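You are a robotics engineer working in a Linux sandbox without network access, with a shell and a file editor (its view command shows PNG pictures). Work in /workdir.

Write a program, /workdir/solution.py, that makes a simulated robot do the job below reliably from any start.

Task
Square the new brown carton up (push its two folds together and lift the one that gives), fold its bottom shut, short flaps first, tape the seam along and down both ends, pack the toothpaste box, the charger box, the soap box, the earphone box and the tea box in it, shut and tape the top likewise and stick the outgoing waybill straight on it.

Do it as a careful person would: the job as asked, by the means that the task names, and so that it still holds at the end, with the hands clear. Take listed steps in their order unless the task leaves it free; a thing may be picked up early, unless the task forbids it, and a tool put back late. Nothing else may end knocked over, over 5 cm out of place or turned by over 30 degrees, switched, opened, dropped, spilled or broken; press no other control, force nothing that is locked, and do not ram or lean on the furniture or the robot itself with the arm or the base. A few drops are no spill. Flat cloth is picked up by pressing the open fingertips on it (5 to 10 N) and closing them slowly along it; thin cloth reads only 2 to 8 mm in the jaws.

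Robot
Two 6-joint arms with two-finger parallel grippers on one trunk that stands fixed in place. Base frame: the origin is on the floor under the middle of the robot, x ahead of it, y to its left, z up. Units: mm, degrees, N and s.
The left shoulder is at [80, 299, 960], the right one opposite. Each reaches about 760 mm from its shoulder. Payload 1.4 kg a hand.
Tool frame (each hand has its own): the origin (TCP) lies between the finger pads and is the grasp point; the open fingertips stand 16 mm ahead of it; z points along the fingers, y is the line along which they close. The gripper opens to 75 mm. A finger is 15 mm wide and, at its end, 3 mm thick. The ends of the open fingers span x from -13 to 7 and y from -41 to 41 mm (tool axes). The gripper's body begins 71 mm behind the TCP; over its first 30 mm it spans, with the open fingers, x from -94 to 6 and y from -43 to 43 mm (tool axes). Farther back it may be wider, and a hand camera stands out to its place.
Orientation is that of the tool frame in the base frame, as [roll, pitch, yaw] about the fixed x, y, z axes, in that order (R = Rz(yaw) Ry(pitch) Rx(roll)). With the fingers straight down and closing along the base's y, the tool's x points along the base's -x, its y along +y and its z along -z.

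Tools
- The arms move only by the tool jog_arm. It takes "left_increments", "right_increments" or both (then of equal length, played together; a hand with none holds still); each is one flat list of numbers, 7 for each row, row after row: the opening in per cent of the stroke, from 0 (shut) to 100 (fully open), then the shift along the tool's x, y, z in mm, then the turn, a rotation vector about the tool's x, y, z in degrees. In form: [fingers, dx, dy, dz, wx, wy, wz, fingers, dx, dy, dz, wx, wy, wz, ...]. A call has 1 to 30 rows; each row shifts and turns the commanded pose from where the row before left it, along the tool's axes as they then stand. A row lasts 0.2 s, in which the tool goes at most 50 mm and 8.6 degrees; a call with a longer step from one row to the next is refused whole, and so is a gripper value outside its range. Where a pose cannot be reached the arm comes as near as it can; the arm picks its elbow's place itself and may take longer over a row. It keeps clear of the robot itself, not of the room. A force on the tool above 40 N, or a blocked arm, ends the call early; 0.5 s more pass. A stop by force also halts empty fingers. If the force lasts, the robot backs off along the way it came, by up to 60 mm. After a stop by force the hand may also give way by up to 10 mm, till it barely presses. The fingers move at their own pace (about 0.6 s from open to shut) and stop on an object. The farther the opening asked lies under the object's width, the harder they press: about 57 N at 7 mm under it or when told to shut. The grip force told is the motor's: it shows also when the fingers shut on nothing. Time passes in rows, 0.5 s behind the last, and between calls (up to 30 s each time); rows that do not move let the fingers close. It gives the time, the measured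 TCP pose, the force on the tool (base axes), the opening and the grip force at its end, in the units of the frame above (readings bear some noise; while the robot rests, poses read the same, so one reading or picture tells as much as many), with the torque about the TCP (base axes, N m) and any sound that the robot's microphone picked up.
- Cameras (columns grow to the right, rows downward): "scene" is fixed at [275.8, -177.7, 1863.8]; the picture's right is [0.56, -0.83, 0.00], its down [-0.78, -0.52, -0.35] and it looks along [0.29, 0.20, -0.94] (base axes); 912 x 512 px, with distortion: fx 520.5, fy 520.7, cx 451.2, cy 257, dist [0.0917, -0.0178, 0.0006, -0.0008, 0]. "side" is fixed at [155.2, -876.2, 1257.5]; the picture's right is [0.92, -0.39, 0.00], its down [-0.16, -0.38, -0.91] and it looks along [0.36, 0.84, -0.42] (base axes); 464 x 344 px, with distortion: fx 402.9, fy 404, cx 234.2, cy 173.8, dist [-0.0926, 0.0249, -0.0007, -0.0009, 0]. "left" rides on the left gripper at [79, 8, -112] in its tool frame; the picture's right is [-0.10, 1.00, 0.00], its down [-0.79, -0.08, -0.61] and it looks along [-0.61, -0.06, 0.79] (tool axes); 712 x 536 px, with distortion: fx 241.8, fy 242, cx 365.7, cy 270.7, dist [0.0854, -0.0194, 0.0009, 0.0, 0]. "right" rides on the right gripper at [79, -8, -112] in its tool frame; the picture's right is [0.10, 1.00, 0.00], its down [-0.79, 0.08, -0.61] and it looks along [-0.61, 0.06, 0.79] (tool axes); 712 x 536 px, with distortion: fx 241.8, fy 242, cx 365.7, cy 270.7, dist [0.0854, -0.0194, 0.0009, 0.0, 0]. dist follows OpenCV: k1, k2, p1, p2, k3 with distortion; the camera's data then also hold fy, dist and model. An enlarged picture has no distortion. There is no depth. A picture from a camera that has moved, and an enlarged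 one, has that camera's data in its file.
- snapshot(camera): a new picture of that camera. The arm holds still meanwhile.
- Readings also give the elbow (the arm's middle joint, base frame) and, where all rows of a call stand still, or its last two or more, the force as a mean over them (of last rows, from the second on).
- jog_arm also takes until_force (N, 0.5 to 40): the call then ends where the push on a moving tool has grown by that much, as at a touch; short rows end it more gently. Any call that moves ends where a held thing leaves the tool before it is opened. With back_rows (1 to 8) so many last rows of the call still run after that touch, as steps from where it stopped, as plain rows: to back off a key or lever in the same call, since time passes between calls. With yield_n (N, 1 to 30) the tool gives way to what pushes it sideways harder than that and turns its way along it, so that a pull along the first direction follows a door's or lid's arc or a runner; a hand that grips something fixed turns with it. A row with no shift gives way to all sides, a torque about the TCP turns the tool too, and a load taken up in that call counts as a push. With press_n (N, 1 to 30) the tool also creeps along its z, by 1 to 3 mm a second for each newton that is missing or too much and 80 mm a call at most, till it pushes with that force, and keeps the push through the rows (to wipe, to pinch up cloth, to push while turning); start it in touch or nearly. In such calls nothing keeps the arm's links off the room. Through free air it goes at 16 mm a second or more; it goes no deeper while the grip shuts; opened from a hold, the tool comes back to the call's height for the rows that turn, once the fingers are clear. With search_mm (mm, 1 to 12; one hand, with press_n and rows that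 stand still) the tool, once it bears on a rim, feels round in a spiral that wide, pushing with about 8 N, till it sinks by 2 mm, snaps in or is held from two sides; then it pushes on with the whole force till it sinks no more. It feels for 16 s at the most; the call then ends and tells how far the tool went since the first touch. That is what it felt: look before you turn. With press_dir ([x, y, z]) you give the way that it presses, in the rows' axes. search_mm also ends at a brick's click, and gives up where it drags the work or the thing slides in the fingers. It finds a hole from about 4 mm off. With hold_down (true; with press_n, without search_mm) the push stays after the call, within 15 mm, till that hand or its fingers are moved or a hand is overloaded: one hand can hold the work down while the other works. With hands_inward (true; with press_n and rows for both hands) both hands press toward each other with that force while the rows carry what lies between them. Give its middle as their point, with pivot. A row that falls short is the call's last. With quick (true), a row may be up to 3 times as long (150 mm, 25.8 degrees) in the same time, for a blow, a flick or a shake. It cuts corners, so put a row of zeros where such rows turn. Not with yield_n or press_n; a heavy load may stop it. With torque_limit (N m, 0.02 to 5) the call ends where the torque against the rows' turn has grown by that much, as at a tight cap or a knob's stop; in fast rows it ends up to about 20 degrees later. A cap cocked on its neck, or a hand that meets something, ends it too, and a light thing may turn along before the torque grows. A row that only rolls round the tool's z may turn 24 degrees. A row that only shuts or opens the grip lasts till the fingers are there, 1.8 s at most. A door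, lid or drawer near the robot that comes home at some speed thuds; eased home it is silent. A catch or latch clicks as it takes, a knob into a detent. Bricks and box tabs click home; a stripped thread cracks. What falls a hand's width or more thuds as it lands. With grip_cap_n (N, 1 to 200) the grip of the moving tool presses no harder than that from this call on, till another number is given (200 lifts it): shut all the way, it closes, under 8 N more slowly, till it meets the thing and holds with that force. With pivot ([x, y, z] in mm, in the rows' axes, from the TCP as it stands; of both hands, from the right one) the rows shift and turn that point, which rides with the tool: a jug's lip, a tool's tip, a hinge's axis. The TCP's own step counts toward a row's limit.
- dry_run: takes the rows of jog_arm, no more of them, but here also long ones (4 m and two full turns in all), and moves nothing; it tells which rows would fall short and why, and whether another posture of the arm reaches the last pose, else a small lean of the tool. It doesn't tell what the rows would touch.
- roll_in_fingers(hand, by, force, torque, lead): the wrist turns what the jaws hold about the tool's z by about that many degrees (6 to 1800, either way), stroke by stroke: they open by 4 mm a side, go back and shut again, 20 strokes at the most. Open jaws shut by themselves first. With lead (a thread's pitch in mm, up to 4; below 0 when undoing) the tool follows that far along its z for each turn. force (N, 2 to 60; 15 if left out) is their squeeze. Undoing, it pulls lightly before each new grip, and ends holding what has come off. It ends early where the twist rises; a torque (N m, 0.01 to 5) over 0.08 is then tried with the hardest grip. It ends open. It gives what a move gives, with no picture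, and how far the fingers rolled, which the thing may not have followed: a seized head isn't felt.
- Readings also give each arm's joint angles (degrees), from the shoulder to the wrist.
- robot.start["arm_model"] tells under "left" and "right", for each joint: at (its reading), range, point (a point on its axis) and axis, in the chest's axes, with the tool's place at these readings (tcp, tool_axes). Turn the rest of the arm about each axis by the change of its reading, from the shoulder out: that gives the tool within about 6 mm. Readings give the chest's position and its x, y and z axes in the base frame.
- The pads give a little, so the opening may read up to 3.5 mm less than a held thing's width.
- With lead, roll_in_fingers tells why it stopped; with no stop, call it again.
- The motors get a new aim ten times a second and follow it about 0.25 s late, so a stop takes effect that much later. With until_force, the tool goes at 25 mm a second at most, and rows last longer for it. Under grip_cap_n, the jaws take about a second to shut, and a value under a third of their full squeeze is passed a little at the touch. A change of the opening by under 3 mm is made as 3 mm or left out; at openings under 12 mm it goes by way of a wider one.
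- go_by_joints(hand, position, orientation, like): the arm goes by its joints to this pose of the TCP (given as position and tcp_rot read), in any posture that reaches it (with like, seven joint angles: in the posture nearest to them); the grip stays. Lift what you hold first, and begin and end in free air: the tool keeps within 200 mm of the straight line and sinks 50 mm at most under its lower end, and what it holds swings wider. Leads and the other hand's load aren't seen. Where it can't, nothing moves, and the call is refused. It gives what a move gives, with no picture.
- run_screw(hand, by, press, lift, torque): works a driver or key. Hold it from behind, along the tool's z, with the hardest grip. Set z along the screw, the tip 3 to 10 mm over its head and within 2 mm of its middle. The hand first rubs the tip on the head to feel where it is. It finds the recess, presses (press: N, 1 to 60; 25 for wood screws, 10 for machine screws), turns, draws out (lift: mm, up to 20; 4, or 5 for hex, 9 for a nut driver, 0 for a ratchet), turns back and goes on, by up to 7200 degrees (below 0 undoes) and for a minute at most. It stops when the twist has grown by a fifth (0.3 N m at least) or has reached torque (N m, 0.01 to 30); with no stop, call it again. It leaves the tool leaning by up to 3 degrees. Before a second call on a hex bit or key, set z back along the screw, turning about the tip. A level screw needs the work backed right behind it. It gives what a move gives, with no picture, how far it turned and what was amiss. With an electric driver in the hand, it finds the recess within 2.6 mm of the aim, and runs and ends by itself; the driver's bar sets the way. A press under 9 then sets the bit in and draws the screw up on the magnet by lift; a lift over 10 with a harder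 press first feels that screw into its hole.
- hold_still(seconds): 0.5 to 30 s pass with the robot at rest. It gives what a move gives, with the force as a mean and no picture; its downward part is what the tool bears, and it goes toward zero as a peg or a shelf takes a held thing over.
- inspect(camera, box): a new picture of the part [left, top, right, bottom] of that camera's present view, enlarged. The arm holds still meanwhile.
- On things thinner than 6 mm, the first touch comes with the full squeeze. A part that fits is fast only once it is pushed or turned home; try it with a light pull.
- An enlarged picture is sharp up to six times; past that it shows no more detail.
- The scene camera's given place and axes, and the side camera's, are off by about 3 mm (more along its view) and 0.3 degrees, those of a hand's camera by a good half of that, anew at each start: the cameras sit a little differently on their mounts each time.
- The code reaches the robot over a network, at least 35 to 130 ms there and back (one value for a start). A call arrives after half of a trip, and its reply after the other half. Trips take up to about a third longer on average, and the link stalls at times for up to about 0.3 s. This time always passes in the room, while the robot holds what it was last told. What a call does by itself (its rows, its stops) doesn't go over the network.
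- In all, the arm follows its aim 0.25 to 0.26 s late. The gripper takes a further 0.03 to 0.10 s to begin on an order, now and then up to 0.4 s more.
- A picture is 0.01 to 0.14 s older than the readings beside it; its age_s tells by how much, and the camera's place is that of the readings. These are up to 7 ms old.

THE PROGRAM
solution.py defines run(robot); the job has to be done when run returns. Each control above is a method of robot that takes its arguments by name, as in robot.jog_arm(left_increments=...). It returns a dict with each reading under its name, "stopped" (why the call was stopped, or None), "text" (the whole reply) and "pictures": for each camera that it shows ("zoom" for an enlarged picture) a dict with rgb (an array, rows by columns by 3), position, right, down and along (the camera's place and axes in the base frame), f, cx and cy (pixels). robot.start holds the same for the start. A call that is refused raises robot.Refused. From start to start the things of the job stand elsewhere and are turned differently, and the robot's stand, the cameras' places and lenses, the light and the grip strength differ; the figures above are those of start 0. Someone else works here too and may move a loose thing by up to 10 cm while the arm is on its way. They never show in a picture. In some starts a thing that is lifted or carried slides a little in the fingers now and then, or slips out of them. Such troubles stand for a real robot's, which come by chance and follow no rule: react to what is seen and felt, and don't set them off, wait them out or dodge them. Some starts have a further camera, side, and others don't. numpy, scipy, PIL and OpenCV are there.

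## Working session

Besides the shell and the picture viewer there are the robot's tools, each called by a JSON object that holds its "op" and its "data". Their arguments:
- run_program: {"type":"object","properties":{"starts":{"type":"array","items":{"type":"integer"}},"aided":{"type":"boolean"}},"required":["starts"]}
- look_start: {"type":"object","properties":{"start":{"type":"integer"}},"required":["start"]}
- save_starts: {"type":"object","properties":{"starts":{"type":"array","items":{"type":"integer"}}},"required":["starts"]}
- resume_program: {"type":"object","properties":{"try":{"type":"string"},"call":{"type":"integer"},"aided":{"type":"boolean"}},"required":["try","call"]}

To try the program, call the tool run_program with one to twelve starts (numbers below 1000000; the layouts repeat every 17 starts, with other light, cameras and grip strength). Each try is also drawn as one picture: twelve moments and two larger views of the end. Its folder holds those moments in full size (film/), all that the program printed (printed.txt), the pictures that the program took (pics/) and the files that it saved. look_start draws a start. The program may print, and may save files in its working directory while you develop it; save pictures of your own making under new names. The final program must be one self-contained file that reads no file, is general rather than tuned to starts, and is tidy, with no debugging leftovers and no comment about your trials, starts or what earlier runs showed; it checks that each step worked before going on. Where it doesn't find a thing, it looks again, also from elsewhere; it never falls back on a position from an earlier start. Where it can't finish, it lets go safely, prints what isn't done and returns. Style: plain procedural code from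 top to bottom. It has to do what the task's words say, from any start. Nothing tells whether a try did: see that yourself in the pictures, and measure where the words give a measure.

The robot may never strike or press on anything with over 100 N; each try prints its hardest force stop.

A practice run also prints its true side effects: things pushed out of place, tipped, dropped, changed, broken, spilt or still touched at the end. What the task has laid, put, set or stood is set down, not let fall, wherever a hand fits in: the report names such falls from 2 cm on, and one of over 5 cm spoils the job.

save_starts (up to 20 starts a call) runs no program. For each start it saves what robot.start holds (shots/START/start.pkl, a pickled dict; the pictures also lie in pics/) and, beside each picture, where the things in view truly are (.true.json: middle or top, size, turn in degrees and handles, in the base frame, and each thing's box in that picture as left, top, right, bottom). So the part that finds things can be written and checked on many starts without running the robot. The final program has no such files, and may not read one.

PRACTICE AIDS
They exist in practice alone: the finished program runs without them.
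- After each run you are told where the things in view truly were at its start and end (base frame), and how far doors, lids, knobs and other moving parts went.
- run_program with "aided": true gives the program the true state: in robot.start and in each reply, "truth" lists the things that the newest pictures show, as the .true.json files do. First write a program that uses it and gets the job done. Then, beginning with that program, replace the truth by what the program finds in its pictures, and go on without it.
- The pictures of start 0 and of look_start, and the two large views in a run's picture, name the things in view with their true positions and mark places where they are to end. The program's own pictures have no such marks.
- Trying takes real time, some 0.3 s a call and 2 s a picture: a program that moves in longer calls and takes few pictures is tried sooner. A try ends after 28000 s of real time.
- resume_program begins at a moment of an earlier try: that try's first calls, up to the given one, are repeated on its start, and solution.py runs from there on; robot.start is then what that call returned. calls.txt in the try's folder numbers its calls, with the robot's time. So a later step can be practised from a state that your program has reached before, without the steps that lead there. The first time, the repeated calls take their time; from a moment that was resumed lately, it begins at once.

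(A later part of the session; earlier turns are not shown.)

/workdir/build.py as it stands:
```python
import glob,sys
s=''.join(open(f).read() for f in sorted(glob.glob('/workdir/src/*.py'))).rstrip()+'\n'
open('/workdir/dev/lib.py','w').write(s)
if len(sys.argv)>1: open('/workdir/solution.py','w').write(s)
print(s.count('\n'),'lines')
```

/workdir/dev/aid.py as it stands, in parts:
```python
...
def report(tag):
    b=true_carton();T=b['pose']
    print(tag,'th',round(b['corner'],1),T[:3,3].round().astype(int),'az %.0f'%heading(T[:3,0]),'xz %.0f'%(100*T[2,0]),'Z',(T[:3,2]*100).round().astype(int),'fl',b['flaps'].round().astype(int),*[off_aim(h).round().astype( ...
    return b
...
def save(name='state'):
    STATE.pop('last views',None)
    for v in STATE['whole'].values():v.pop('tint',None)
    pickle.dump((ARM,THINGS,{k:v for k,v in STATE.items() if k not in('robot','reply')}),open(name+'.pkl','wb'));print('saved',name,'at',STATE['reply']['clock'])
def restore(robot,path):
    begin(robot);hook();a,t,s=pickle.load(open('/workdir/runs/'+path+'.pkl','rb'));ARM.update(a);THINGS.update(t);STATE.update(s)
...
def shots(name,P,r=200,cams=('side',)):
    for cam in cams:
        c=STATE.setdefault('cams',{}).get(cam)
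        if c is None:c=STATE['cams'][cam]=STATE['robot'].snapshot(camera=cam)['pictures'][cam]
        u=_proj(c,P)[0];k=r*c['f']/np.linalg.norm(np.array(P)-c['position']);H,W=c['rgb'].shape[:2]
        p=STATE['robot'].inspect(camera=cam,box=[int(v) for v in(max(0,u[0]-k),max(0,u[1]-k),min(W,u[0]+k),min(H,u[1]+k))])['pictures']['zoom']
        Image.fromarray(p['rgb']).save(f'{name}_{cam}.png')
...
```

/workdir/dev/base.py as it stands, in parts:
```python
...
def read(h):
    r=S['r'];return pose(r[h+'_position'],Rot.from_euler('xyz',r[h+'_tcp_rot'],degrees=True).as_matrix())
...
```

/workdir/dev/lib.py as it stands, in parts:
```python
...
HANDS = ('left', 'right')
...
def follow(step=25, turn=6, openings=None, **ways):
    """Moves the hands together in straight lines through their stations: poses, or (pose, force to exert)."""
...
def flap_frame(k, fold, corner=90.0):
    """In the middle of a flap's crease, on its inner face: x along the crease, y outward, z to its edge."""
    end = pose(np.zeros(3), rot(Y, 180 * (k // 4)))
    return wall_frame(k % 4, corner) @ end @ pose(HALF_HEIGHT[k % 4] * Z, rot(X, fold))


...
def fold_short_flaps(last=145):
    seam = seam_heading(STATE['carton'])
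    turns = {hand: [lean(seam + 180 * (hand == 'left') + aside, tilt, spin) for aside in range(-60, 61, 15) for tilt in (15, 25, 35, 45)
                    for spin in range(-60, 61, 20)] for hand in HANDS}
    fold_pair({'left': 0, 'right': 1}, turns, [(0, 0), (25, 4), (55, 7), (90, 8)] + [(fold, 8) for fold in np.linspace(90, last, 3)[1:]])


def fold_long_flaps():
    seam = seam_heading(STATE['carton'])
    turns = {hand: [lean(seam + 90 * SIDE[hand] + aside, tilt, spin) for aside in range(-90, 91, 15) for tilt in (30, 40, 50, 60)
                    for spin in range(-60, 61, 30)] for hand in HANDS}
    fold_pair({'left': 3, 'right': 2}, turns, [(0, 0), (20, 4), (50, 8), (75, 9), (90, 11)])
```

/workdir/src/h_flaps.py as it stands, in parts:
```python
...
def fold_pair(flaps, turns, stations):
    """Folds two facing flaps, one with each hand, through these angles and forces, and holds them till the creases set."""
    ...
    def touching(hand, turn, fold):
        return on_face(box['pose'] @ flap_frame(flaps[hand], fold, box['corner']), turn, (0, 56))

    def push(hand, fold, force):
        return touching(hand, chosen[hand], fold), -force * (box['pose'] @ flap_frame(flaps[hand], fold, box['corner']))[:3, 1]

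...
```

```bash
cd /workdir && cat src/g_open.py src/h_flaps.py dev/aid.py dev/off.py; cat t5.py
```

```text
# ---------------------------------------------------------------- handling the carton

SEAM = 108.0


def left_fold():
    """On the table under the lying carton's left fold: y points along the long walls, away from the carton."""
    box = STATE['carton']
    return pose(box['pose'][:3, 3] * [1, 1, 0] + TABLE * Z, rot(Z, seam_heading(box) - 90)) @ shift(0, (LENGTH + WIDTH * cos(box['corner'])) / 2)


def at_left_fold(F, pitch, aside, slide, up, roll=35):
    return F @ placed([aside, -slide, up], rot(Y, -pitch) @ rot(X, -roll) @ lean(), TIP - 3 * Y)


def slide_flat_carton():
    """Slides the flat carton under two fingertips to where both arms are strong, square to the robot."""
    box = STATE['carton']
    now = np.r_[box['pose'][:2, 3], seam_heading(box)]
    best = np.array([max(375, STATE['front'] + 90), 20, 90])
    sites = [np.array([x, y, seam]) for x in best[0] + np.arange(-45, 61, 15) for y in now[1] + np.arange(-30, 31, 10) for seam in (83, 90, 97)]

    def sheet(site):
        return [block([*site[:2], TABLE], site[2], [374, 252, 10])]

    site = choose('lay the carton', sites, [50 + min(20, room_for(sheet(site))) + min(0, room_for(sheet((site + now) / 2)))
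                                            - np.abs(site - best) @ [0.3, 0.1, 1] for site in sites])
    if np.abs(site - now) @ [1, 1, 3] < 25:
        return
    frames = [pose([*at[:2], TABLE + 9], rot(Z, at[2] - 90)) for at in np.linspace(now, site, 3)]
    options = [(pitch, ahead) for pitch in (0, 10, 20, 30) for ahead in (-30, 0, 30)]

    def pressing(hand, pitch, ahead):
        return [placed(xf(F, [ahead, 115 * SIDE[hand], 0]), lean(0, pitch), TIP) for F in frames]

    ways = {hand: pressing(hand, *choose('press on the carton', options, rate(hand, [pressing(hand, *o) for o in options], surroundings('carton'), 0)))
            for hand in HANDS}
    bring({hand: shift(z=25) @ ways[hand][0] for hand in HANDS}, 0)
    if carton_moved():
        return slide_flat_carton()
    pull = {hand: 2 * unit(ways[hand][-1][:3, 3] - ways[hand][0][:3, 3]) for hand in HANDS}
    follow(10, **{hand: [way[0], (way[0], -6 * Z)] + [(T, pull[hand] - 6 * Z) for T in way[1:]] + [way[-1], shift(z=45) @ way[-1]]
                  for hand, way in ways.items()})
    STATE['carton'] = flat_carton(*site)
    find_carton(corner=0.1)
    report('slid')


def push_folds_together(force, roll):
    """Squeezes the flat carton between the shut fingers and lifts it until it gives. Tells whether it did."""
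    F = left_fold()
    along, free = F[:3, 1], surroundings('carton')

    def right_at(pitch, aside, slide, angle, up=0):
        place = [aside, -slide - LENGTH - 3 - WIDTH * cos(angle), 140 * sin(angle) + up]
        return F @ placed(place, rot(Y, -pitch) @ rot(X, 3 + angle / 6) @ lean(), TIP + 3 * Y)

    options = [(pitch, aside) for pitch in (0, 8, 16, 24, 32) for aside in (0, -15, 15)]
    cost = np.array([pitch / 4 + abs(aside) / 5 for pitch, aside in options])
    low = choose('reach the left fold', options, np.minimum(15, rate(
        'left', [[at_left_fold(F, *o, slide, 0) for slide in (-10, 60)] for o in options], free, 0) + 12) - cost + 12)
    high = choose('reach the right fold', options, np.minimum(15, rate(
        'right', [[right_at(*o, 8, 0), right_at(*o, 60, 100)] for o in options], free, 0) + 6) - cost + 12)

    def left(slide, up, push=None, down=0):
        T = at_left_fold(F, *low, slide, up, roll)
        return T if push is None else (T, -push * along - down * Z)

    def right(slide, angle, up, push=None, down=0):
        T = right_at(*high, slide, angle, up)
        return T if push is None else (T, push * along - down * Z)

    def width():
        return (xf(where('left'), TIP) - xf(where('right'), TIP)) @ along

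    bring({'left': left(-10, 22), 'right': right(8, 0, 22)}, 0)
    if carton_moved():
        return False
    follow(6, left=[left(-8, 0), left(-8, 3, 0, 4), left(0, 3, 6, 4)], right=[right(7, 0, -4), right(7, 0, 0, 0, 3), right(0, 0, 0, 6, 4)])
    follow(10, left=left(0, 3, force, 4), right=right(0, 0, 0, min(force, 17), 0.6 * force))
    flat = width()
    follow(6, left=left(0, 28, force), right=right(0, 0, 0, min(force, 17), 0.6 * force))
    report('left up')
    follow(8, left=[left(0, 28, force), left(0, 8, 15)], right=[right(0, 6, 6, min(force, 18)), right(0, 22, 4, 15)])
    report('right up %.0f' % (flat - width()))
    gave = flat - width() > 8
    if gave:
        stations = [(32, 10), (45, 7), (62, 6), (80, 5), (95, 5)]
        follow(10, left=[left(0, 4, push, 1) for _, push in stations], right=[right(0, angle, 0, push) for angle, push in stations])
        follow(12, left=[left(0, 16, 5), left(60, 16, 5)], right=[right(0, 95, 0, 5), right(60, 95, 0, 5)])
        report('open')
        follow(12, left=[left(60, 16, 2), left(55, 16), left(40, 20), left(20, 45)],
               right=[right(60, 75, 0, 2), right(60, 55, 0), right(60, 30, 0), right(85, 30, 45)])
        STATE['carton'] = set_down({**STATE['carton'], 'corner': 45}, xf(F, [0, -60 - (LENGTH + WIDTH * cos(45)) / 2, 0]), STATE['carton']['pose'][:3, :3])
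    else:
        follow(10, left=[left(0, 3, 4, 2), left(-10, 15)], right=[right(0, 0, 0, 4, 2), right(10, 0, 15)])
    return gave


def bend_past_square():
    """Takes the raised fold between the open fingers and bends the walls well past square, since they spring back."""
    F, box = left_fold(), STATE['carton']
    along, free, corner = F[:3, 1], surroundings('carton'), box['corner']

    def right_at(pitch, angle, up=0, back=0):
        place = [0, -back - LENGTH - 3 - WIDTH * cos(angle), 138 * sin(angle) - 1 + up]
        return F @ placed(place, rot(Y, -pitch) @ rot(X, 24) @ lean(), TIP - 20 * Y)

    pitches = [0, 8, 16, 24, 32]
    low = choose('reach the left fold', pitches, rate('left', [[at_left_fold(F, p, 0, -12, 0)] for p in pitches], free, 0) + 10)
    high = choose('reach the right fold', pitches, rate('right', [[right_at(p, a) for a in (corner, 90, 135)] for p in pitches], free, 40))
    bring({'left': at_left_fold(F, low, 0, -14, 22), 'right': right_at(high, corner, 30, 10)}, {'left': 0, 'right': 53})
    follow(10, left=at_left_fold(F, low, 0, -10, 0), right=right_at(high, corner, 0, 8))
    angles = np.linspace(corner, 100, 4)
    follow(10, left=[(at_left_fold(F, low, 0, 0, 2), -4 * along - 3 * Z)],
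           right=[(right_at(high, angle), 3 * along - np.clip(angle - 55, 0, 42) / 6 * Z) for angle in angles])
    report('square')
    follow(20, left=[at_left_fold(F, low, 0, -20, 8), at_left_fold(F, low, 0, -70, 70)])
    STATE['carton'] = set_down({**box, 'corner': 125}, xf(F, [0, -70, 0]), box['pose'][:3, :3])
    park('left')
    follow(10, right=[(right_at(high, angle), -3 * Z) for angle in (110, 120, 130, 138)])
    report('over')
    wait(10)
    follow(10, right=[right_at(high, angle, 5) for angle in (125, 110, 95, 80)] + [right_at(high, 80, 50)])
    STATE['carton'] = set_down({**box, 'corner': 85}, xf(F, [0, -116, 0]), box['pose'][:3, :3])
    park('right')


def square_up():
    slide_flat_carton()
    for force, roll in ((21, 38), (23, 35), (23, 41), (26, 38), (26, 32), (28, 40), (28, 35)):
        if push_folds_together(force, roll):
            find_carton(corner=30)
            report('rests')
            if STATE['carton']['corner'] > 20:
                break
    else:
        fail('the carton does not open')
    bend_past_square()
    find_carton(corner=15)
    report('squared')


def work_site():
    return np.array([max(390, STATE['front'] + 95), -20, SEAM])


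def moved(box, site, share, roll, lift):
    """The carton when it has gone this share of the way to a site, rolled about its length and lifted."""
    now = np.r_[box['pose'][:2, 3], seam_heading(box)]
    x, y, seam = now + (site - now) * share
    return set_down(box, (x, y), rot(Z, seam) @ rot(X, roll) @ rot(Z, -now[2]) @ box['pose'][:3, :3], lift)


def stand_up():
    """Pinches the upper flap of the lying carton and stands it up at the work site, with that end on top."""
    box, site = STATE['carton'], work_site()
    way = [moved(box, site, *step) for step in ((0, 0, 0), (0, 12, 6), (0.2, 25, 22), (0.5, 45, 22), (1, 72, 14), (1, 80, 0), (1, 90, 0))]
    bends = (-16, -6, 0, 0, 0, 7, 17)

    def pinching(slant, flip, aside):
        grip = pose([aside, BOARD / 2, 52], rot(Y, slant) @ axes(-Z, flip * Y))
        poses = [b['pose'] @ flap_frame(3, bend, b['corner']) @ grip for b, bend in zip(way, bends)]
        poses[0][:3, 3] = (box['pose'] @ flap_frame(3, box['flaps'][3], box['corner']) @ grip)[:3, 3]
        return [poses[0] @ shift(z=-60)] + poses + [pose(poses[-1][:3, 3] + 62 * Z, rot(way[-1]['pose'][:3, 0], -12) @ poses[-1][:3, :3])]

    options = [(slant, flip, aside) for slant in range(-15, 61, 15) for flip in (1, -1) for aside in (-75, -50, -25, 0)]
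    scores = rate('right', [pinching(*o) for o in options], surroundings('carton'), 37)
    poses = pinching(*choose('pinch the flap', options, np.minimum(scores, 20) + [o[2] / 15 for o in options]))
    travel('right', poses[0], surroundings(), 50)
    settle('right')
    if carton_moved():
        return stand_up()
    follow(15, right=poses[1])
    fingers(5, right=0)
    report('pinched %.1f' % finger_gap('right'))
    follow(12, 4, right=poses[2:6])
    report('up')
    follow(8, 3, right=poses[6:8])
    report('down')
    fingers(4, right=25)
    follow(15, openings={'right': 70}, right=poses[8])
    STATE['carton'] = way[-1]
    park('right')
    find_carton(range(4), corner=4)
    report('stands')


def carry(spot, seam, roll=0, corner=None):
    """Takes the carton between both hands by its short walls, and sets it down turned and rolled about its length."""
    box = STATE['carton']
    T, start = box['pose'], seam_heading(box)
    tilt = rot(Z, -start) @ T[:3, :3]
    corner = corner or box['corner']

    def at(t, lift):
        bent = {**box, 'corner': box['corner'] * (1 - t) + corner * t}
        return set_down(bent, T[:2, 3] * (1 - t) + np.array(spot) * t, rot(Z, start + (seam - start) * t) @ rot(X, roll * t) @ tilt, lift)

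    lift = 35 if roll else 18
    way = [box] + [at(t, lift) for t in np.linspace(0, 1, 7 if roll else 3)] + [at(1, -3)]
    walls, grips = {}, {}
    options = [(slant, turn, flip) for slant in (20, 30, 40, 50) for turn in range(0, 360, 15) for flip in (1, -1)]

    def grip(slant, turn, flip):
        towards = rot(Y, turn) @ X
        return on_face(np.eye(4), axes(towards * sin(slant) - Y * cos(slant), flip * np.cross(Y, towards)), (0, 0), 55)

    for k, hand in enumerate(HANDS):
        walls[hand] = np.array([b['pose'] @ wall_frame(k, b['corner']) for b in way])
        ways = np.array([walls[hand] @ grip(*option) for option in options])
        scores = np.minimum(rate(hand, ways, surroundings('carton'), 55), rate(hand, ways[:, :1], panels(box), 55))
        grips[hand] = grip(*choose('take the carton by its ends', options, scores))

    def off(k, gap):
        return {hand: walls[hand][k] @ shift(0, gap) @ grips[hand] for hand in HANDS}

    def pressed(ks, force):
        return {hand: [(walls[hand][k] @ grips[hand], -force * walls[hand][k][:3, 1]) for k in ks] for hand in HANDS}

    bring(off(0, 22), 73)
    report('near')
    follow(6, **off(0, -2))
    report('touch')
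    follow(8, **pressed([0], 10))
    report('squeezed')
    for k in range(1, len(way) - 1):
        follow(12, 4, **pressed([k], 10))
        report('carried')
    follow(6, **pressed([-1], 10))
    report('down')
    follow(8, **off(-1, 25))
    STATE['carton'] = at(1, 0)
    for hand in HANDS:
        park(hand)
    find_carton(corner=5)
    report('stands')


# ---------------------------------------------------------------- folding the flaps

def with_folds(box, flaps, fold):
    folds = box['flaps'].copy()
    folds[list(flaps)] = fold
    return {**box, 'flaps': folds}


def best_pair(what, ways, scores, gap):
    """Of each hand's ways, the two that score best together without the hands meeting."""
    rights = np.argsort(-scores['right'])[:40]
    pairs, joint = [], []
    for left in np.argsort(-scores['left'])[:12]:
        other = as_obstacle('left', posture('left', ways['left'][left]), gap)
        apart = rate('right', ways['right'][rights], [], gap, None, other) + 10
        pairs += [(left, right) for right in rights]
        joint += list(np.minimum(np.minimum(apart, scores['right'][rights]), scores['left'][left]) + 0.1 * scores['left'][left])
    return dict(zip(HANDS, choose(what, pairs, joint)))


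def fold_pair(flaps, turns, stations):
    """Folds two facing flaps, one with each hand, through these angles and forces, and holds them till the creases set."""
    box = STATE['carton']

    def touching(hand, turn, fold):
        return on_face(box['pose'] @ flap_frame(flaps[hand], fold, box['corner']), turn, (0, 56))

    def push(hand, fold, force):
        return touching(hand, chosen[hand], fold), -force * (box['pose'] @ flap_frame(flaps[hand], fold, box['corner']))[:3, 1]

    last = stations[-1][0]
    folds = (-20, 40, 90, last)
    ways = {hand: np.array([[touching(hand, turn, fold) for fold in folds] for turn in turns[hand]]) for hand in HANDS}
    scores = {hand: np.min([rate(hand, ways[hand][:, k:k + 1], surroundings('carton') + panels(with_folds(box, flaps.values(), max(fold, 0))), 0)
                            for k, fold in enumerate(folds)], 0) for hand in HANDS}
    chosen = {hand: turns[hand][k] for hand, k in best_pair('fold the flaps', ways, scores, 0).items()}
    bring({hand: push(hand, -22, 0)[0] for hand in HANDS}, 0)
    if carton_moved():
        return fold_pair(flaps, turns, stations)
    follow(10, **{hand: [push(hand, *station) for station in stations] for hand in HANDS})
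    report('folded')
    wait(10)
    back = [(last - 20, 3), (0.5 * last, 0)]
    follow(12, **{hand: [push(hand, *station) for station in back] + [shift(z=30) @ push(hand, 0.3 * last, 0)[0]] for hand in HANDS})
    STATE['carton'] = with_folds(box, flaps.values(), 0.6 * last)
    for hand in HANDS:
        park(hand)
    find_carton(range(4), corner=4)
    report('rest')


def fold_short_flaps(last=145):
    seam = seam_heading(STATE['carton'])
    turns = {hand: [lean(seam + 180 * (hand == 'left') + aside, tilt, spin) for aside in range(-60, 61, 15) for tilt in (15, 25, 35, 45)
                    for spin in range(-60, 61, 20)] for hand in HANDS}
    fold_pair({'left': 0, 'right': 1}, turns, [(0, 0), (25, 4), (55, 7), (90, 8)] + [(fold, 8) for fold in np.linspace(90, last, 3)[1:]])


def fold_long_flaps():
    seam = seam_heading(STATE['carton'])
    turns = {hand: [lean(seam + 90 * SIDE[hand] + aside, tilt, spin) for aside in range(-90, 91, 15) for tilt in (30, 40, 50, 60)
                    for spin in range(-60, 61, 30)] for hand in HANDS}
    fold_pair({'left': 3, 'right': 2}, turns, [(0, 0), (20, 4), (50, 8), (75, 9), (90, 11)])
from lib import *
import lib, pickle, time
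from PIL import Image
np.set_printoptions(precision=1,suppress=True,linewidth=170)
ERR16={'left':np.array([0.02,0.13,0.12,-0.37,-0.12,-0.43,-2.,0.09,-0.53]),'right':np.array([0.43,0.36,-0.42,0.25,0.94,-1.0,0.32,0.8,0.])}
TR={}
def truths(cams=('scene','side')):
    seen={}
    for c in cams:
        try: seen.update({t['name']:t for t in STATE['robot'].snapshot(camera=c)['truth']})
        except STATE['robot'].Refused: pass
    TR.update(seen);return seen
def true_carton():
    """in the frame whose z points to the bottom end (or the top, once STATE['flipped']), x towards the left wall"""
    t=truths();n='new brown carton';get=lambda s:t.get((n+' '+s).strip())
    sides=['left','right','back','front']
    P=[get('left wall'),get('right wall'),get('back wall'),get('')]+[get(f'{s} {e} flap') for e in('bottom','top') for s in sides]
    old=STATE.get('true flaps',np.zeros(8));fl=np.array([p['now'] if p else o for p,o in zip(P[4:],old)]);STATE['true flaps']=fl
    th=P[0]['now'] if P[0] else P[1]['now'] if P[1] else 180-P[2]['now'] if P[2] else STATE.get('true corner',90.);STATE['true corner']=th
    # x to the left wall, z to the bottom: y points from the back wall to the front wall
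    order=[0,1,3,2];P=[P[4*j+i] for j in range(3) for i in order];fl=fl[[0,1,3,2,4,5,7,6]]
    C=np.array([b[0] for b in panels(carton(np.eye(4),th,fl))]);k=[i for i,p in enumerate(P) if p]
    A=C[k];B=np.array([P[i]['centre'] for i in k])
    R=Rotation.align_vectors(B-B.mean(0),A-A.mean(0))[0].as_matrix();T=pose(B.mean(0)-R@A.mean(0),R)
    if STATE.get('flipped'):T=T@pose([0,0,0],rot(X,180));th=180-th;fl=fl[[5,4,7,6,1,0,3,2]]
    return carton(T,th,fl)
def report(tag):
    b=true_carton();T=b['pose']
    print(tag,'th',round(b['corner'],1),T[:3,3].round().astype(int),'az %.0f'%heading(T[:3,0]),'xz %.0f'%(100*T[2,0]),'Z',(T[:3,2]*100).round().astype(int),'fl',b['flaps'].round().astype(int),*[off_aim(h).round().astype(int) for h in HANDS],'give',*[int(np.linalg.norm(ARM[h]['sent'][:3,3]-reading(h)[:3,3])) for h in HANDS],*STATE['heard']);STATE['heard'].clear()
    return b
def fake_find():
    b=report('seen');T=b['pose'];az=heading(T[:3,0]);R=rot(Z,-az)@T[:3,:3]
    a=np.degrees(np.arctan2(R[2,1],R[1,1]));STATE['carton']=set_down(b,T[:2,3],rot(Z,az)@rot(X,90*round(a/90)));return STATE['carton']
def hook():
    lib.report=report
def save(name='state'):
    STATE.pop('last views',None)
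    for v in STATE['whole'].values():v.pop('tint',None)
    pickle.dump((ARM,THINGS,{k:v for k,v in STATE.items() if k not in('robot','reply')}),open(name+'.pkl','wb'));print('saved',name,'at',STATE['reply']['clock'])
def restore(robot,path):
    begin(robot);hook();a,t,s=pickle.load(open('/workdir/runs/'+path+'.pkl','rb'));ARM.update(a);THINGS.update(t);STATE.update(s)
def _proj(c,P):
    q=(np.atleast_2d(P)-c['position'])@np.array([c['right'],c['down'],c['along']]).T
    return q[:,:2]/q[:,2:]*c['f']+[c['cx'],c['cy']]
def shots(name,P,r=200,cams=('side',)):
    for cam in cams:
        c=STATE.setdefault('cams',{}).get(cam)
        if c is None:c=STATE['cams'][cam]=STATE['robot'].snapshot(camera=cam)['pictures'][cam]
        u=_proj(c,P)[0];k=r*c['f']/np.linalg.norm(np.array(P)-c['position']);H,W=c['rgb'].shape[:2]
        p=STATE['robot'].inspect(camera=cam,box=[int(v) for v in(max(0,u[0]-k),max(0,u[1]-k),min(W,u[0]+k),min(H,u[1]+k))])['pictures']['zoom']
        Image.fromarray(p['rgb']).save(f'{name}_{cam}.png')
def check_things():
    tr=truths();o=[]
    for n,T in THINGS.items():
        k={'gun':'blue tape gun','feeder':'outgoing waybill'}.get(n,n);at={'gun':[93.9,16.4,0],'feeder':[-36,0,0]}.get(n,[0,0,0])
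        if k in tr:o+=[n[:5],np.r_[(xf(T,at)-tr[k]['centre'])[:2],wrap(heading(T[:,0])-tr[k]['yaw']-90*(n=='feeder'),180)].round().astype(int)]
    print(*o)
import sys; sys.path.insert(0,'/workdir/dev')
from aid import *
class R:pass
def load(run):
    s=int(run.split('start')[1])%17
    r=R();r.start=pickle.load(open(f'/workdir/shots/{s}/start.pkl','rb'));begin(r);THINGS.clear()
    return pickle.load(open(f'/workdir/runs/{run}/survey.pkl','rb'))
def sheet(ims,cols,w,name='view/m.png'):
    ims=[cv2.resize(np.asarray(i).astype('u1'),(w,int(w*ims[0].shape[0]/ims[0].shape[1])),interpolation=cv2.INTER_AREA) for i in ims];ims+=[ims[0]*0]*(-len(ims)%cols)
    Image.fromarray(np.vstack([np.hstack(ims[i:i+cols]) for i in range(0,len(ims),cols)])).save('/workdir/'+name)
def overlay(v,blocks=(),lines=None):
    im=np.ascontiguousarray(v['rgb']).copy()
    for C in corners(blocks) if len(blocks) else ():
        for a in range(8):
            for b in(1,2,4):
                if not a&b:
                    u=project(v,np.linspace(C[a],C[a+b],6))
                    if (np.abs(u)<3000).all():cv2.polylines(im,[(u*16).astype('i4')],False,(0,255,255),1,cv2.LINE_AA,4)
    if lines is not None:
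        for u in project(v,xf(view_pose(v),lines*100)):cv2.circle(im,tuple(u.round().astype(int)),2,(255,0,0),-1)
    return im
def loadcal(run):
    spot,views,tr=load(run);p,e,a=pickle.load(open('/workdir/view/cal.pkl','rb'))[run];STATE['scene error']=e
    for h in HANDS:ARM[h]['errors']=a[h]
    return p,views,tr
def rest(path):
    s=int(path.split('start')[1].split('/')[0])%17
    r=R();r.start=pickle.load(open(f'/workdir/shots/{s}/start.pkl','rb'));THINGS.clear();restore(r,path)
def thing_blocks(): return [b for n,T in THINGS.items() for b in bulk(n,T)]
def ortho(v,z=TABLE+30,xs=np.arange(800,100,-3),ys=np.arange(650,-650,-3)):
    P=grid(shift(z=z),xs,ys);im=sample(v,v['rgb'],P);w=unhidden(v,P);im[w==0]*=[1,.3,.3];return im
import sys; sys.path.insert(0,'/workdir/dev')
from lib import *
import itertools,time
np.set_printoptions(precision=0,suppress=True,linewidth=170)

ROOM=ROOM+[block([500,690,1000],0,[1500,300,1000]),block([130,530,1021],0,[200,120,50])]
ROLLER=np.array([230.,-34,0])
GUN_BALLS=np.array([(x,0,0,18) for x in(-50,-20,10,50)]+[(124.5+30*np.cos(a),27.4+30*np.sin(a),0,32) for a in np.arange(6)*1.047]+[(x,-25,z,16) for x in(170,200,228) for z in(-14,14)])
def grasp(beta,flip,x=42,z=-3): return pose([x,0,z],rot(Y,-beta)@np.diag([-1.,1,-1])@rot(Z,180*flip))
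def gun_at(s,z,a,side=0): return placed([s,side,z+LID],rot(Y,a)@np.array([-Z,-X,Y]).T,ROLLER)
def gballs(H): return np.c_[xf(inv(H),GUN_BALLS[:,:3]),GUN_BALLS[:,3]]
def site(x,y,az,up,fl=(0,0,0,0)): return carton(pose([x,y,804 if up else 876],rot(Z,az)),90,list(fl)+[90*up]*4)
def pick(hand,opts,f,*a,**k):
    sc=rate(hand,[f(*o) for o in opts],*a,**k);i=sc.argmax();return sc[i],opts[i]
P=lambda *a:list(itertools.product(*a))
ST=[(-150,-50,0),(-125,0,0),(-100,12,3),(0,12,25),(60,12,38),(110,12,48),(126,-10,50),(126,-55,50),(126,-55,36)]
def tape(C):
    r=[]
    for b in(0,10,20,30,40):
        H=grasp(b,1);r.append((rate('right',[[C['pose']@gun_at(*s)@H for s in ST]],ROOM,22,gballs(H))[0],b))
    return max(r)
def short(C,h):
    k=int(h=='right');az=heading(C['pose'][:3,0])+180*(1-k);B=panels(C);B=[b for i,b in enumerate(B) if i!=4+k and i!=5-k]
    def f(d,t,s): return [on_face(C['pose']@flap_frame(k,p),lean(az+d,t,s),(0,58)) for p in(-15,60,100,135)]
    return pick(h,P(range(-60,61,15),(15,25,35,45),range(-45,46,15)),f,ROOM+B,0)
def long_(C,h):
    k=3 if h=='left' else 2;az=heading(C['pose'][:3,0])
    def f(d,t,s): return [on_face(C['pose']@flap_frame(k,p),lean(d,t,s),(0,55)) for p in(-20,40,90)]
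    opts=P(np.arange(-75,76,15)+az+(90 if k==3 else -90),(30,40,50,60),range(-60,61,30))
    sc=rate(h,[f(*o) for o in opts],ROOM,0)
    for j,p in enumerate((-20,40,90)):
        B=panels({**C,'flaps':np.r_[90,90,p,p,C['flaps'][4:]]});sc=np.minimum(sc,rate(h,[[f(*o)[j]] for o in opts],B,0))
    i=sc.argmax();return sc[i],opts[i]
if __name__=='__main__':
  for az in(110,120,130,140):
    print('az',az)
    for x in(360,410,460):
      for y in(-40,10):
        o=[]
        for up in(0,1):
            C=site(x,y,az,up);o+=['T%d/%d'%tape(C)]+['%s%d%s'%(n,r[0],np.array(r[1])) for n,r in(('sl',short(C,'left')),('sr',short(C,'right')),('Ll',long_(C,'left')))]+['|']
        print(x,y,*o)
```

{"op": "resume_program", "data": {"try": "055_start9", "call": 189, "aided": true}}

```text
start 9: the program ran to its end; ended at 348 s after 35 calls; force stops 0; side effects: none; picture: runs/056_start9/film.png
truly, at the start (base frame, mm): new brown carton middle [302.0, 110.0, 752.0], turned -77.0 degrees; toothpaste box middle [207.0, 385.0, 767.0], turned 70.0 degrees; new brown carton inside top [259.0, 100.0, 828.0], turned -77.0 degrees; charger box middle [523.0, 171.0, 767.0], turned -101.0 degrees; soap box middle [308.0, 459.0, 765.0], turned -104.0 degrees; earphone box middle [311.0, 332.0, 764.0], turned 179.0 degrees; tea box middle [420.0, 348.0, 770.0], turned 105.0 degrees; outgoing waybill middle [217.0, -445.0, 825.0], turned -86.0 degrees; new brown carton back bottom flap middle [249.0, -56.0, 761.0], turned to 0.0 degrees (shut 90.0, open 0.0); new brown carton back wall middle [335.0, -36.0, 761.0], turned to 178.0 degrees (shut 90.0, open 0.0); new brown carton right bottom flap middle [260.0, -89.0, 754.0], turned to -0.0 degrees (shut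 90.0, open 0.0); new brown carton right wall middle [343.0, -71.0, 754.0], turned to 2.0 degrees (shut 90.0, open 0.0); new brown carton back top flap middle [422.0, -17.0, 761.0], turned to 0.0 degrees (shut 90.0, open 0.0); new brown carton front bottom flap middle [216.0, 90.0, 752.0], turned to 0.0 degrees (shut 90.0, open 0.0); new brown carton right top flap middle [426.0, -52.0, 754.0], turned to -0.0 degrees (shut 90.0, open 0.0); new brown carton left bottom flap middle [212.0, 126.0, 758.0], turned to 0.0 degrees (shut 90.0, open 0.0)
truly, at the end (base frame, mm): new brown carton middle [327.0, -38.0, 876.0], turned -40.0 degrees; toothpaste box middle [207.0, 385.0, 767.0], turned 70.0 degrees; new brown carton inside top [377.0, 20.0, 921.0], turned -40.0 degrees; charger box middle [523.0, 171.0, 767.0], turned -101.0 degrees; soap box middle [308.0, 459.0, 765.0], turned -104.0 degrees; earphone box middle [311.0, 332.0, 764.0], turned 179.0 degrees; tea box middle [420.0, 348.0, 770.0], turned 105.0 degrees; outgoing waybill middle [217.0, -445.0, 825.0], turned -86.0 degrees; new brown carton left wall middle [291.0, 93.0, 876.0], turned to 90.4 degrees (shut 90.0, open 0.0); label feeder middle [253.0, -442.0, 787.0], turned -86.0 degrees; new brown carton left bottom flap middle [320.0, 69.0, 931.0], turned to 78.0 degrees (shut 90.0, open 0.0); blue tape gun middle [340.0, -265.0, 779.0], turned 1.0 degrees; new brown carton front bottom flap middle [329.0, -37.0, 965.0], turned to 2.9 degrees (shut 90.0, open 0.0); new brown carton left top flap middle [292.0, 93.0, 791.0], turned to 1.0 degrees (shut 90.0, open 0.0); new brown carton back bottom flap middle [424.0, 78.0, 965.0], turned to 3.5 degrees (shut 90.0, open 0.0); door lever middle [-11.0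, 572.0, 1021.0], turned to -0.0 degrees (shut 0.0, open 40.0)
truly, parts that move: new brown carton back bottom flap turns from 90 (shut) to 0 (open) degrees: 0 at the start, -12.8 to 15.5 on the way, 3.5 at the end; new brown carton back wall turns from 90 (shut) to 0 (open) degrees: 178 at the start, 45 to 178 on the way, 89.6 at the end; new brown carton right bottom flap turns from 90 (shut) to 0 (open) degrees: -0 at the start, -0 to 126.3 on the way, 75.5 at the end; new brown carton right wall turns from 90 (shut) to 0 (open) degrees: 2 at the start, 2 to 135 on the way, 90.5 at the end; new brown carton back top flap turns from 90 (shut) to 0 (open) degrees: 0 at the start, -0.2 to 8.3 on the way, 8.3 at the end; new brown carton front bottom flap turns from 90 (shut) to 0 (open) degrees: 0 at the start, -1.4 to 14.7 on the way, 2.9 at the end; new brown carton right top flap turns from 90 (shut) to 0 (open) degrees: -0 at the start, -0 to 0.1 on the way, 0.1 at the end; new brown carton left bottom flap turns from 90 (shut) to 0 (open) degrees: 0 at the start, 0 to 130.5 on the way, 78 at the end
fold the flaps 25 (np.int64(122), np.int64(83))
folded th 87.5 [382 -10 876] az 110 xz 0 Z [  0   0 100] fl [129 126  -1  -2   1   0   0   0] [ -9  15 -20] [ -5 -13 -21] give 24 29
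  found [377.3 -16.5 109.6  87.1  72.9  73.5  -2.7   0.3] 160 0.89
rest th 87.5 [383 -11 876] az 109 xz 0 Z [  0   0 100] fl [78 76 -1 -2  1  0  0  0] [-4  1  1] [-6  3  1] give 2 5
fold the flaps 28 (np.int64(246), np.int64(149))
folded th 89.9 [409  -2 872] az 113 xz -0 Z [  0   0 100] fl [ 78  77  12  13   1   0 -19   0] [79 35 39] [-35 -17 -15] give 134 63
  found [348.1  13.9 122.1  92.4  75.9  70.5  31.   50.1] 160 0.29
rest th 90.4 [377  21 876] az 140 xz -0 Z [  0   0 100] fl [ 78  77   3   4   1   0 -19   0] [-2  1  0] [-5  0  1] give 3 4
saved state at 347.2
```

View /workdir/runs/056_start9/film.png

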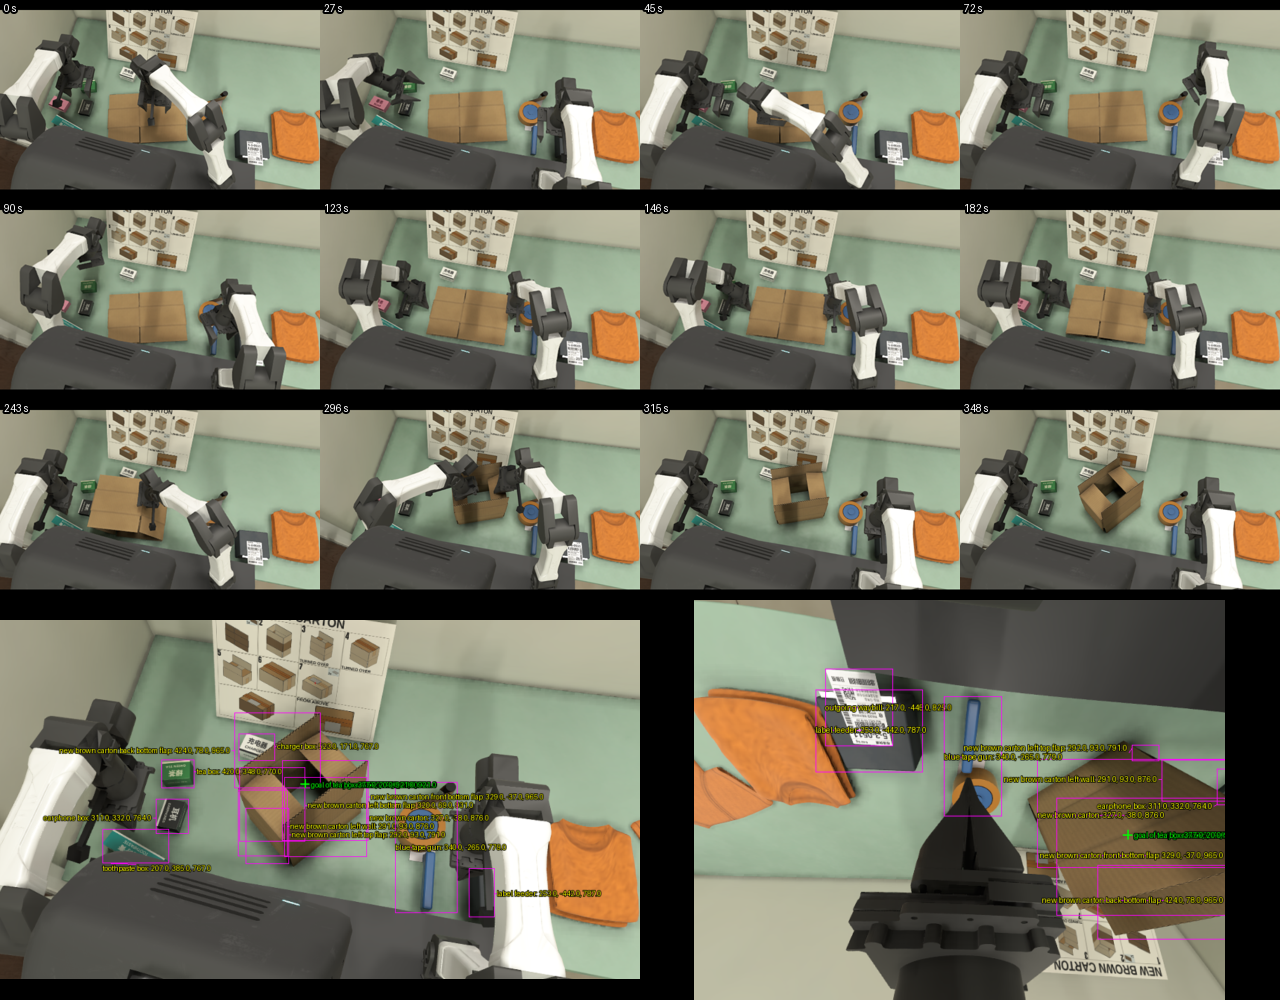

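```bash
cd /workdir
cat > solution.py <<'EOF'
import sys; sys.path.insert(0,'/workdir/dev')
from aid import *
def run(robot):
    restore(robot,'055_start9/state')
    fold_short_flaps(130);fold_long_flaps();shots('b',[390,-20,920],200,('scene',));save()
EOF
cat runs/033_start16/solution.py; cat runs/038_start16/solution.py; cat t7.py
```

```text
import sys; sys.path.insert(0,'/workdir/dev')
from exp import *
def run(robot):
    resume(robot)
    T,th,fl=report('free');m=midof(T,th)[:2];az=np.degrees(np.arctan2(T[1,1],T[0,1]))
    park('left',0)
    G0=pose([444.3,-288.5,778],rot(Z,10));H=grasp(40,0);up=pose([0,0,70])
    travel('right',up@G0@H,70);go(v=15,right=G0@H);grip('right',0,4);print(gaps())
    G1=pose([378,-340,778],rot(Z,80))
    move(v=15,w=5,right=[with_gun(up@G0,H),with_gun(up@pose([390,-300,778],rot(Z,45)),H),with_gun(up@G1,H)])
    move(v=8,right=[with_gun(pose([0,0,10])@G1,H),with_gun(G1,H,w=0)]);grip('right',70,3);go(right=up@G1@H)
    S['gun held']=True;H=grasp(20,1,42)
    travel('right',pose([0,0,90])@G1@H,70);shots('g',[400,-250,780],220,('scene',))
    go(v=15,right=G1@H);grip('right',0,4);print(gaps(),qof('right'))
    move(v=15,right=with_gun(pose([0,0,130])@G1,H))
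    A=with_gun(gun_at(m,929,az,-170,-45,0),H);q1=solve('right',A);q0=ik('right',S['cmd']['right'],qof('right'))[0];print(q0,q1)
    play({'right':along('right',route('right',q0,q1,things(),22,gun_balls(H)),30,5)})
    shots('a',[475,0,950],260,('side','scene'));report('gun')
    R=lean(az+180,40);p=np.r_[m,929]+rot(Z,az)@[45,0,0]
    travel('left',tip(p+[0,0,60],R),65)
    move(v=8,left=push('left',tip(p,R),[0,0,-15]),grips={'left':55});report('held')
    shots('b',[475,0,950],260,('side','scene'))
import sys; sys.path.insert(0,'/workdir/dev')
from aid import *
def run(robot):
    restore(robot,'/workdir/runs/037_start16/state.pkl');exp.S['r']=STATE['reply']
    T,th,fl=report('free');m=exp.midof(T,th)[:2];az=heading(T[:3,1]);D=rot(Z,az);O=np.r_[m,929]
    H=grasp(20,1,42);hold_gun(H)
    def roller(): return D.T@(xf(where('right')@inv(H),ROLLER)-O)
    def show(tag):
        G=where('right')@inv(H);print(tag,roller(),(D.T@G[:3,0]*100).round(),ARM['right']['trim'],STATE['heard']);STATE['heard'].clear()
    def check():
        report('');g=gun_truth();G=where('right')@inv(H)
        if g:print('   true-model',D.T@(g['centre']-xf(G,[93.9,16.4,0])),g['tilt'])
    def step(s,z,a,n=None,F=0,gain=0.8):
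        n=None if n is None else D@unit(np.array([n[0],0,n[1]],float))
        follow(8,3,right=(gun_at(m,929,az,s,z,a,5)@H,np.zeros(3) if n is None else F*n));trim('right',n,gain);show('%d %d'%(s,z))
    L=ARM['left']['aim'];follow(10,left=[L,shift(0,0,70)@L]);report('left off')
    travel('left',pose([150,450,1010],lean(60)),things())
    top=roller()[2]
    for s in(-5,25,55,85):step(s,top,(s+115)/4.5,(0,-1),8)
    check()
    for s in(100,110,118,126,134,142):
        step(s,top,48,(0,-1),4,0.5)
        if roller()[2]<top-7:break
    check();shots('a',[400,140,930],130,('side',))
    s=roller()[0]
    for z in(-15,-30,-45,-55):step(s-3+z/10,z,50,None,0,0.6)
    check();shots('b',[400,140,900],130,('side',));save()
from t5 import *
def roll_way(box,spot,az1,by,lift=20,n=5):
    T=box['pose'];az0=heading(T[:3,0]);R0=rot(Z,-az0)@T[:3,:3]
    at=lambda t,l:set_down(box,T[:2,3]*(1-t)+np.array(spot)*t,rot(Z,az0+(az1-az0)*t)@rot(X,by*t)@R0,l)
    return [box]+[at(t,lift) for t in np.linspace(0,1,n)]+[at(1,0)]
def squeeze(h,way,show=False):
    k=int(h=='right');box=way[0];W=wall_frame(k,box['corner'])
    opts=P((20,30,40,50),range(0,360,15),(1,-1))
    def rel(g,psi,f):
        d=rot(Y,psi)@X;return on_face(W,W[:3,:3]@axes(-Y*cos(g)+d*sin(g),f*np.cross(Y,d)),(0,0),55)
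    G=np.array([rel(*o) for o in opts]);C=np.array([b['pose'] for b in way])
    ways=C[None]@G[:,None]
    sc=np.minimum(rate(h,ways,ROOM,55),rate(h,ways[:,:1],panels(box),55));i=sc.argmax()
    return int(sc[i]),opts[i]
def pinch_at(k,fold,corner,alpha,flip,along=0,reach=55): return flap_frame(k,fold,corner)@pose([along,BOARD/2,reach],rot(Y,alpha)@axes(-Z,flip*Y))
def pinch(h,way,k):
    opts=P(range(-60,61,15),(1,-1),(-40,0,40));box=way[0]
    G=np.array([pinch_at(k,-5,box['corner'],*o) for o in opts]);C=np.array([b['pose'] for b in way]);ways=C[None]@G[:,None]
    ways=np.concatenate([ways[:,:1]@shift(0,0,-50),ways,ways[:,-1:]@shift(0,0,-45)],1)
    sc=rate(h,ways,ROOM,40);i=sc.argmax();return int(sc[i]),opts[i]
def lying(x,y,az,fl): return set_down(carton(np.eye(4),90,fl),(x,y),rot(Z,az)@rot(X,-90))
if __name__=='__main__':
  print('mouth',lying(0,0,90,np.zeros(8))['pose'][:3,2])
  for x,y,az,wx in((302,40,103,380),(340,30,90,390),(350,40,82,390),(364,-20,109,400),(408,0,75,420),(505,30,112,465),(500,30,90,465)):
    way=roll_way(lying(x,y,az,np.zeros(8)),(wx,-25),112,90)
    print(x,y,az,'sq',[squeeze(h,way) for h in HANDS],'pinch',[pinch(h,way,3) for h in HANDS])
  fl=[90]*4+[0]*4
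  for wx in(380,420,465):
    b=set_down(carton(np.eye(4),90,fl),(wx,-25),rot(Z,112))
    for az in(90,100,112):
      for by in(90,-90):
        way=roll_way(b,(wx,0),az,by);w2=roll_way(way[-1],(wx,-25),112,by)
        print(wx,az,by,[squeeze(h,way) for h in HANDS],[squeeze(h,w2) for h in HANDS])
    way=roll_way(b,(wx,-25),112,180,n=9);print('180',[squeeze(h,way) for h in HANDS])
```

{"op": "resume_program", "data": {"try": "055_start9", "call": 189, "aided": true}}

```text
start 9: the program ran to its end; ended at 350 s after 34 calls; force stops 0; side effects: none; picture: runs/057_start9/film.png
truly, at the start (base frame, mm): new brown carton middle [302.0, 110.0, 752.0], turned -77.0 degrees; toothpaste box middle [207.0, 385.0, 767.0], turned 70.0 degrees; new brown carton inside top [259.0, 100.0, 828.0], turned -77.0 degrees; charger box middle [523.0, 171.0, 767.0], turned -101.0 degrees; soap box middle [308.0, 459.0, 765.0], turned -104.0 degrees; earphone box middle [311.0, 332.0, 764.0], turned 179.0 degrees; tea box middle [420.0, 348.0, 770.0], turned 105.0 degrees; outgoing waybill middle [217.0, -445.0, 825.0], turned -86.0 degrees; new brown carton back bottom flap middle [249.0, -56.0, 761.0], turned to 0.0 degrees (shut 90.0, open 0.0); new brown carton back wall middle [335.0, -36.0, 761.0], turned to 178.0 degrees (shut 90.0, open 0.0); new brown carton right bottom flap middle [260.0, -89.0, 754.0], turned to -0.0 degrees (shut 90.0, open 0.0); new brown carton right wall middle [343.0, -71.0, 754.0], turned to 2.0 degrees (shut 90.0, open 0.0); new brown carton back top flap middle [422.0, -17.0, 761.0], turned to 0.0 degrees (shut 90.0, open 0.0); new brown carton front bottom flap middle [216.0, 90.0, 752.0], turned to 0.0 degrees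 (shut 90.0, open 0.0); new brown carton right top flap middle [426.0, -52.0, 754.0], turned to -0.0 degrees (shut 90.0, open 0.0); new brown carton left bottom flap middle [212.0, 126.0, 758.0], turned to 0.0 degrees (shut 90.0, open 0.0)
truly, at the end (base frame, mm): new brown carton middle [372.0, -17.0, 876.0], turned -54.0 degrees; toothpaste box middle [207.0, 385.0, 767.0], turned 70.0 degrees; new brown carton inside top [434.0, 29.0, 921.0], turned -54.0 degrees; charger box middle [523.0, 171.0, 767.0], turned -101.0 degrees; soap box middle [308.0, 459.0, 765.0], turned -104.0 degrees; earphone box middle [311.0, 332.0, 764.0], turned 179.0 degrees; tea box middle [420.0, 348.0, 770.0], turned 105.0 degrees; outgoing waybill middle [217.0, -445.0, 825.0], turned -86.0 degrees; label feeder middle [253.0, -442.0, 787.0], turned -86.0 degrees; new brown carton left wall middle [370.0, 116.0, 876.0], turned to 87.4 degrees (shut 90.0, open 0.0); blue tape gun middle [340.0, -265.0, 779.0], turned 1.0 degrees; new brown carton left bottom flap middle [391.0, 85.0, 924.0], turned to 89.0 degrees (shut 90.0, open 0.0); new brown carton front bottom flap middle [377.0, -13.0, 965.0], turned to 8.9 degrees (shut 90.0, open 0.0); new brown carton left top flap middle [370.0, 116.0, 792.0], turned to 1.1 degrees (shut 90.0, open 0.0); door lever middle [-11.0, 572.0, 1021.0], turned to -0.0 degrees (shut 0.0, open 40.0); new brown carton back bottom flap middle [480.0, 55.0, 957.0], turned to 39.4 degrees (shut 90.0, open 0.0)
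truly, parts that move: new brown carton back bottom flap turns from 90 (shut) to 0 (open) degrees: 0 at the start, -1.4 to 44.5 on the way, 39.4 at the end; new brown carton back wall turns from 90 (shut) to 0 (open) degrees: 178 at the start, 92.3 to 178 on the way, 92.6 at the end; new brown carton right bottom flap turns from 90 (shut) to 0 (open) degrees: -0 at the start, -0 to 152.1 on the way, 91.7 at the end; new brown carton right wall turns from 90 (shut) to 0 (open) degrees: 2 at the start, 2 to 87.7 on the way, 87.4 at the end; new brown carton back top flap turns from 90 (shut) to 0 (open) degrees: 0 at the start, 0 to 0.7 on the way, 0.7 at the end; new brown carton front bottom flap turns from 90 (shut) to 0 (open) degrees: 0 at the start, -1.5 to 13.1 on the way, 8.9 at the end; new brown carton right top flap turns from 90 (shut) to 0 (open) degrees: -0 at the start, -0 to 0.1 on the way, 0.1 at the end; new brown carton left bottom flap turns from 90 (shut) to 0 (open) degrees: 0 at the start, 0 to 148.3 on the way, 89 at the end
fold the flaps 19 (np.int64(129), np.int64(66))
folded th 87.5 [385 -15 876] az 113 xz -0 Z [  0   0 100] fl [148 151  -2  13   1   0   0   0] [-11  13 -13] [-11 -24 -18] give 49 24
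  found [375.7 -19.2 113.   86.7  77.3  85.3  -1.5  -0.9] 160 0.9
rest th 87.6 [383 -13 876] az 113 xz 0 Z [  0   0 100] fl [89 92 -2 13  1  0  0  0] [-3 -1 -1] [-4  2  2] give 4 3
fold the flaps 32 (np.int64(245), np.int64(164))
folded th 87.4 [433  23 876] az 125 xz 0 Z [  0   0 100] fl [89 92 13 44  1  0 -2  0] [ -9  14 -13] [-16 -15 -11] give 52 53
  found [371.2  -8.8 124.3  86.5  73.2  85.3  55.6  58.9] 160 0.46
rest th 87.4 [436  26 876] az 126 xz -0 Z [  0   0 100] fl [89 92  9 39  1  0 -2  0] [-2  0 -1] [-6  1  2] give 4 4
saved state at 348.9
```

```bash
cd /workdir
python3 - <<'EOF'
s=open('src/h_flaps.py').read()
s=s.replace("def fold_pair(flaps, turns, stations):","def fold_pair(flaps, turns, reach, stations):")
s=s.replace("turn, (0, 56))","turn, (0, reach))")
s=s.replace("""        return touching(hand, chosen[hand], fold), -force * (box['pose'] @ flap_frame(flaps[hand], fold, box['corner']))[:3, 1]
""","""        outward = (box['pose'] @ flap_frame(flaps[hand], fold, box['corner']))[:3, 1]
        return touching(hand, chosen[hand], fold), -force * outward - min(force, 1.5) * Z
""")
s=s.replace("return fold_pair(flaps, turns, stations)","return fold_pair(flaps, turns, reach, stations)")
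s=s.replace("""    follow(10, **{hand: [push(hand, *station) for station in stations] for hand in HANDS})
    report('folded')
""","""    for station in stations:
        follow(10, **{hand: push(hand, *station) for hand in HANDS})
        report('at %d' % station[0])
""")
s=s.replace("folds = (-20, 40, 90, last)","folds = (-25, 40, 90, last)").replace("push(hand, -22, 0)","push(hand, -25, 0)")
s=s.replace("turns, [(0, 0), (25, 4), (55, 7), (90, 8)] + [(fold, 8) for fold in np.linspace(90, last, 3)[1:]])","turns, 48, [(0, 0), (25, 2), (55, 4), (90, 6)] + [(fold, 7) for fold in np.linspace(90, last, 3)[1:]])")
s=s.replace("turns, [(0, 0), (20, 4), (50, 8), (75, 9), (90, 11)])","turns, 42, [(0, 0), (20, 2), (45, 4), (70, 7), (90, 11)])")
open('src/h_flaps.py','w').write(s)
EOF
python3 build.py; cat > solution.py <<'EOF'
import sys; sys.path.insert(0,'/workdir/dev')
from aid import *
def run(robot):
    restore(robot,'055_start9/state')
    fold_short_flaps(138);save('short');fold_long_flaps();save()
EOF
```

```text
1298 lines
```

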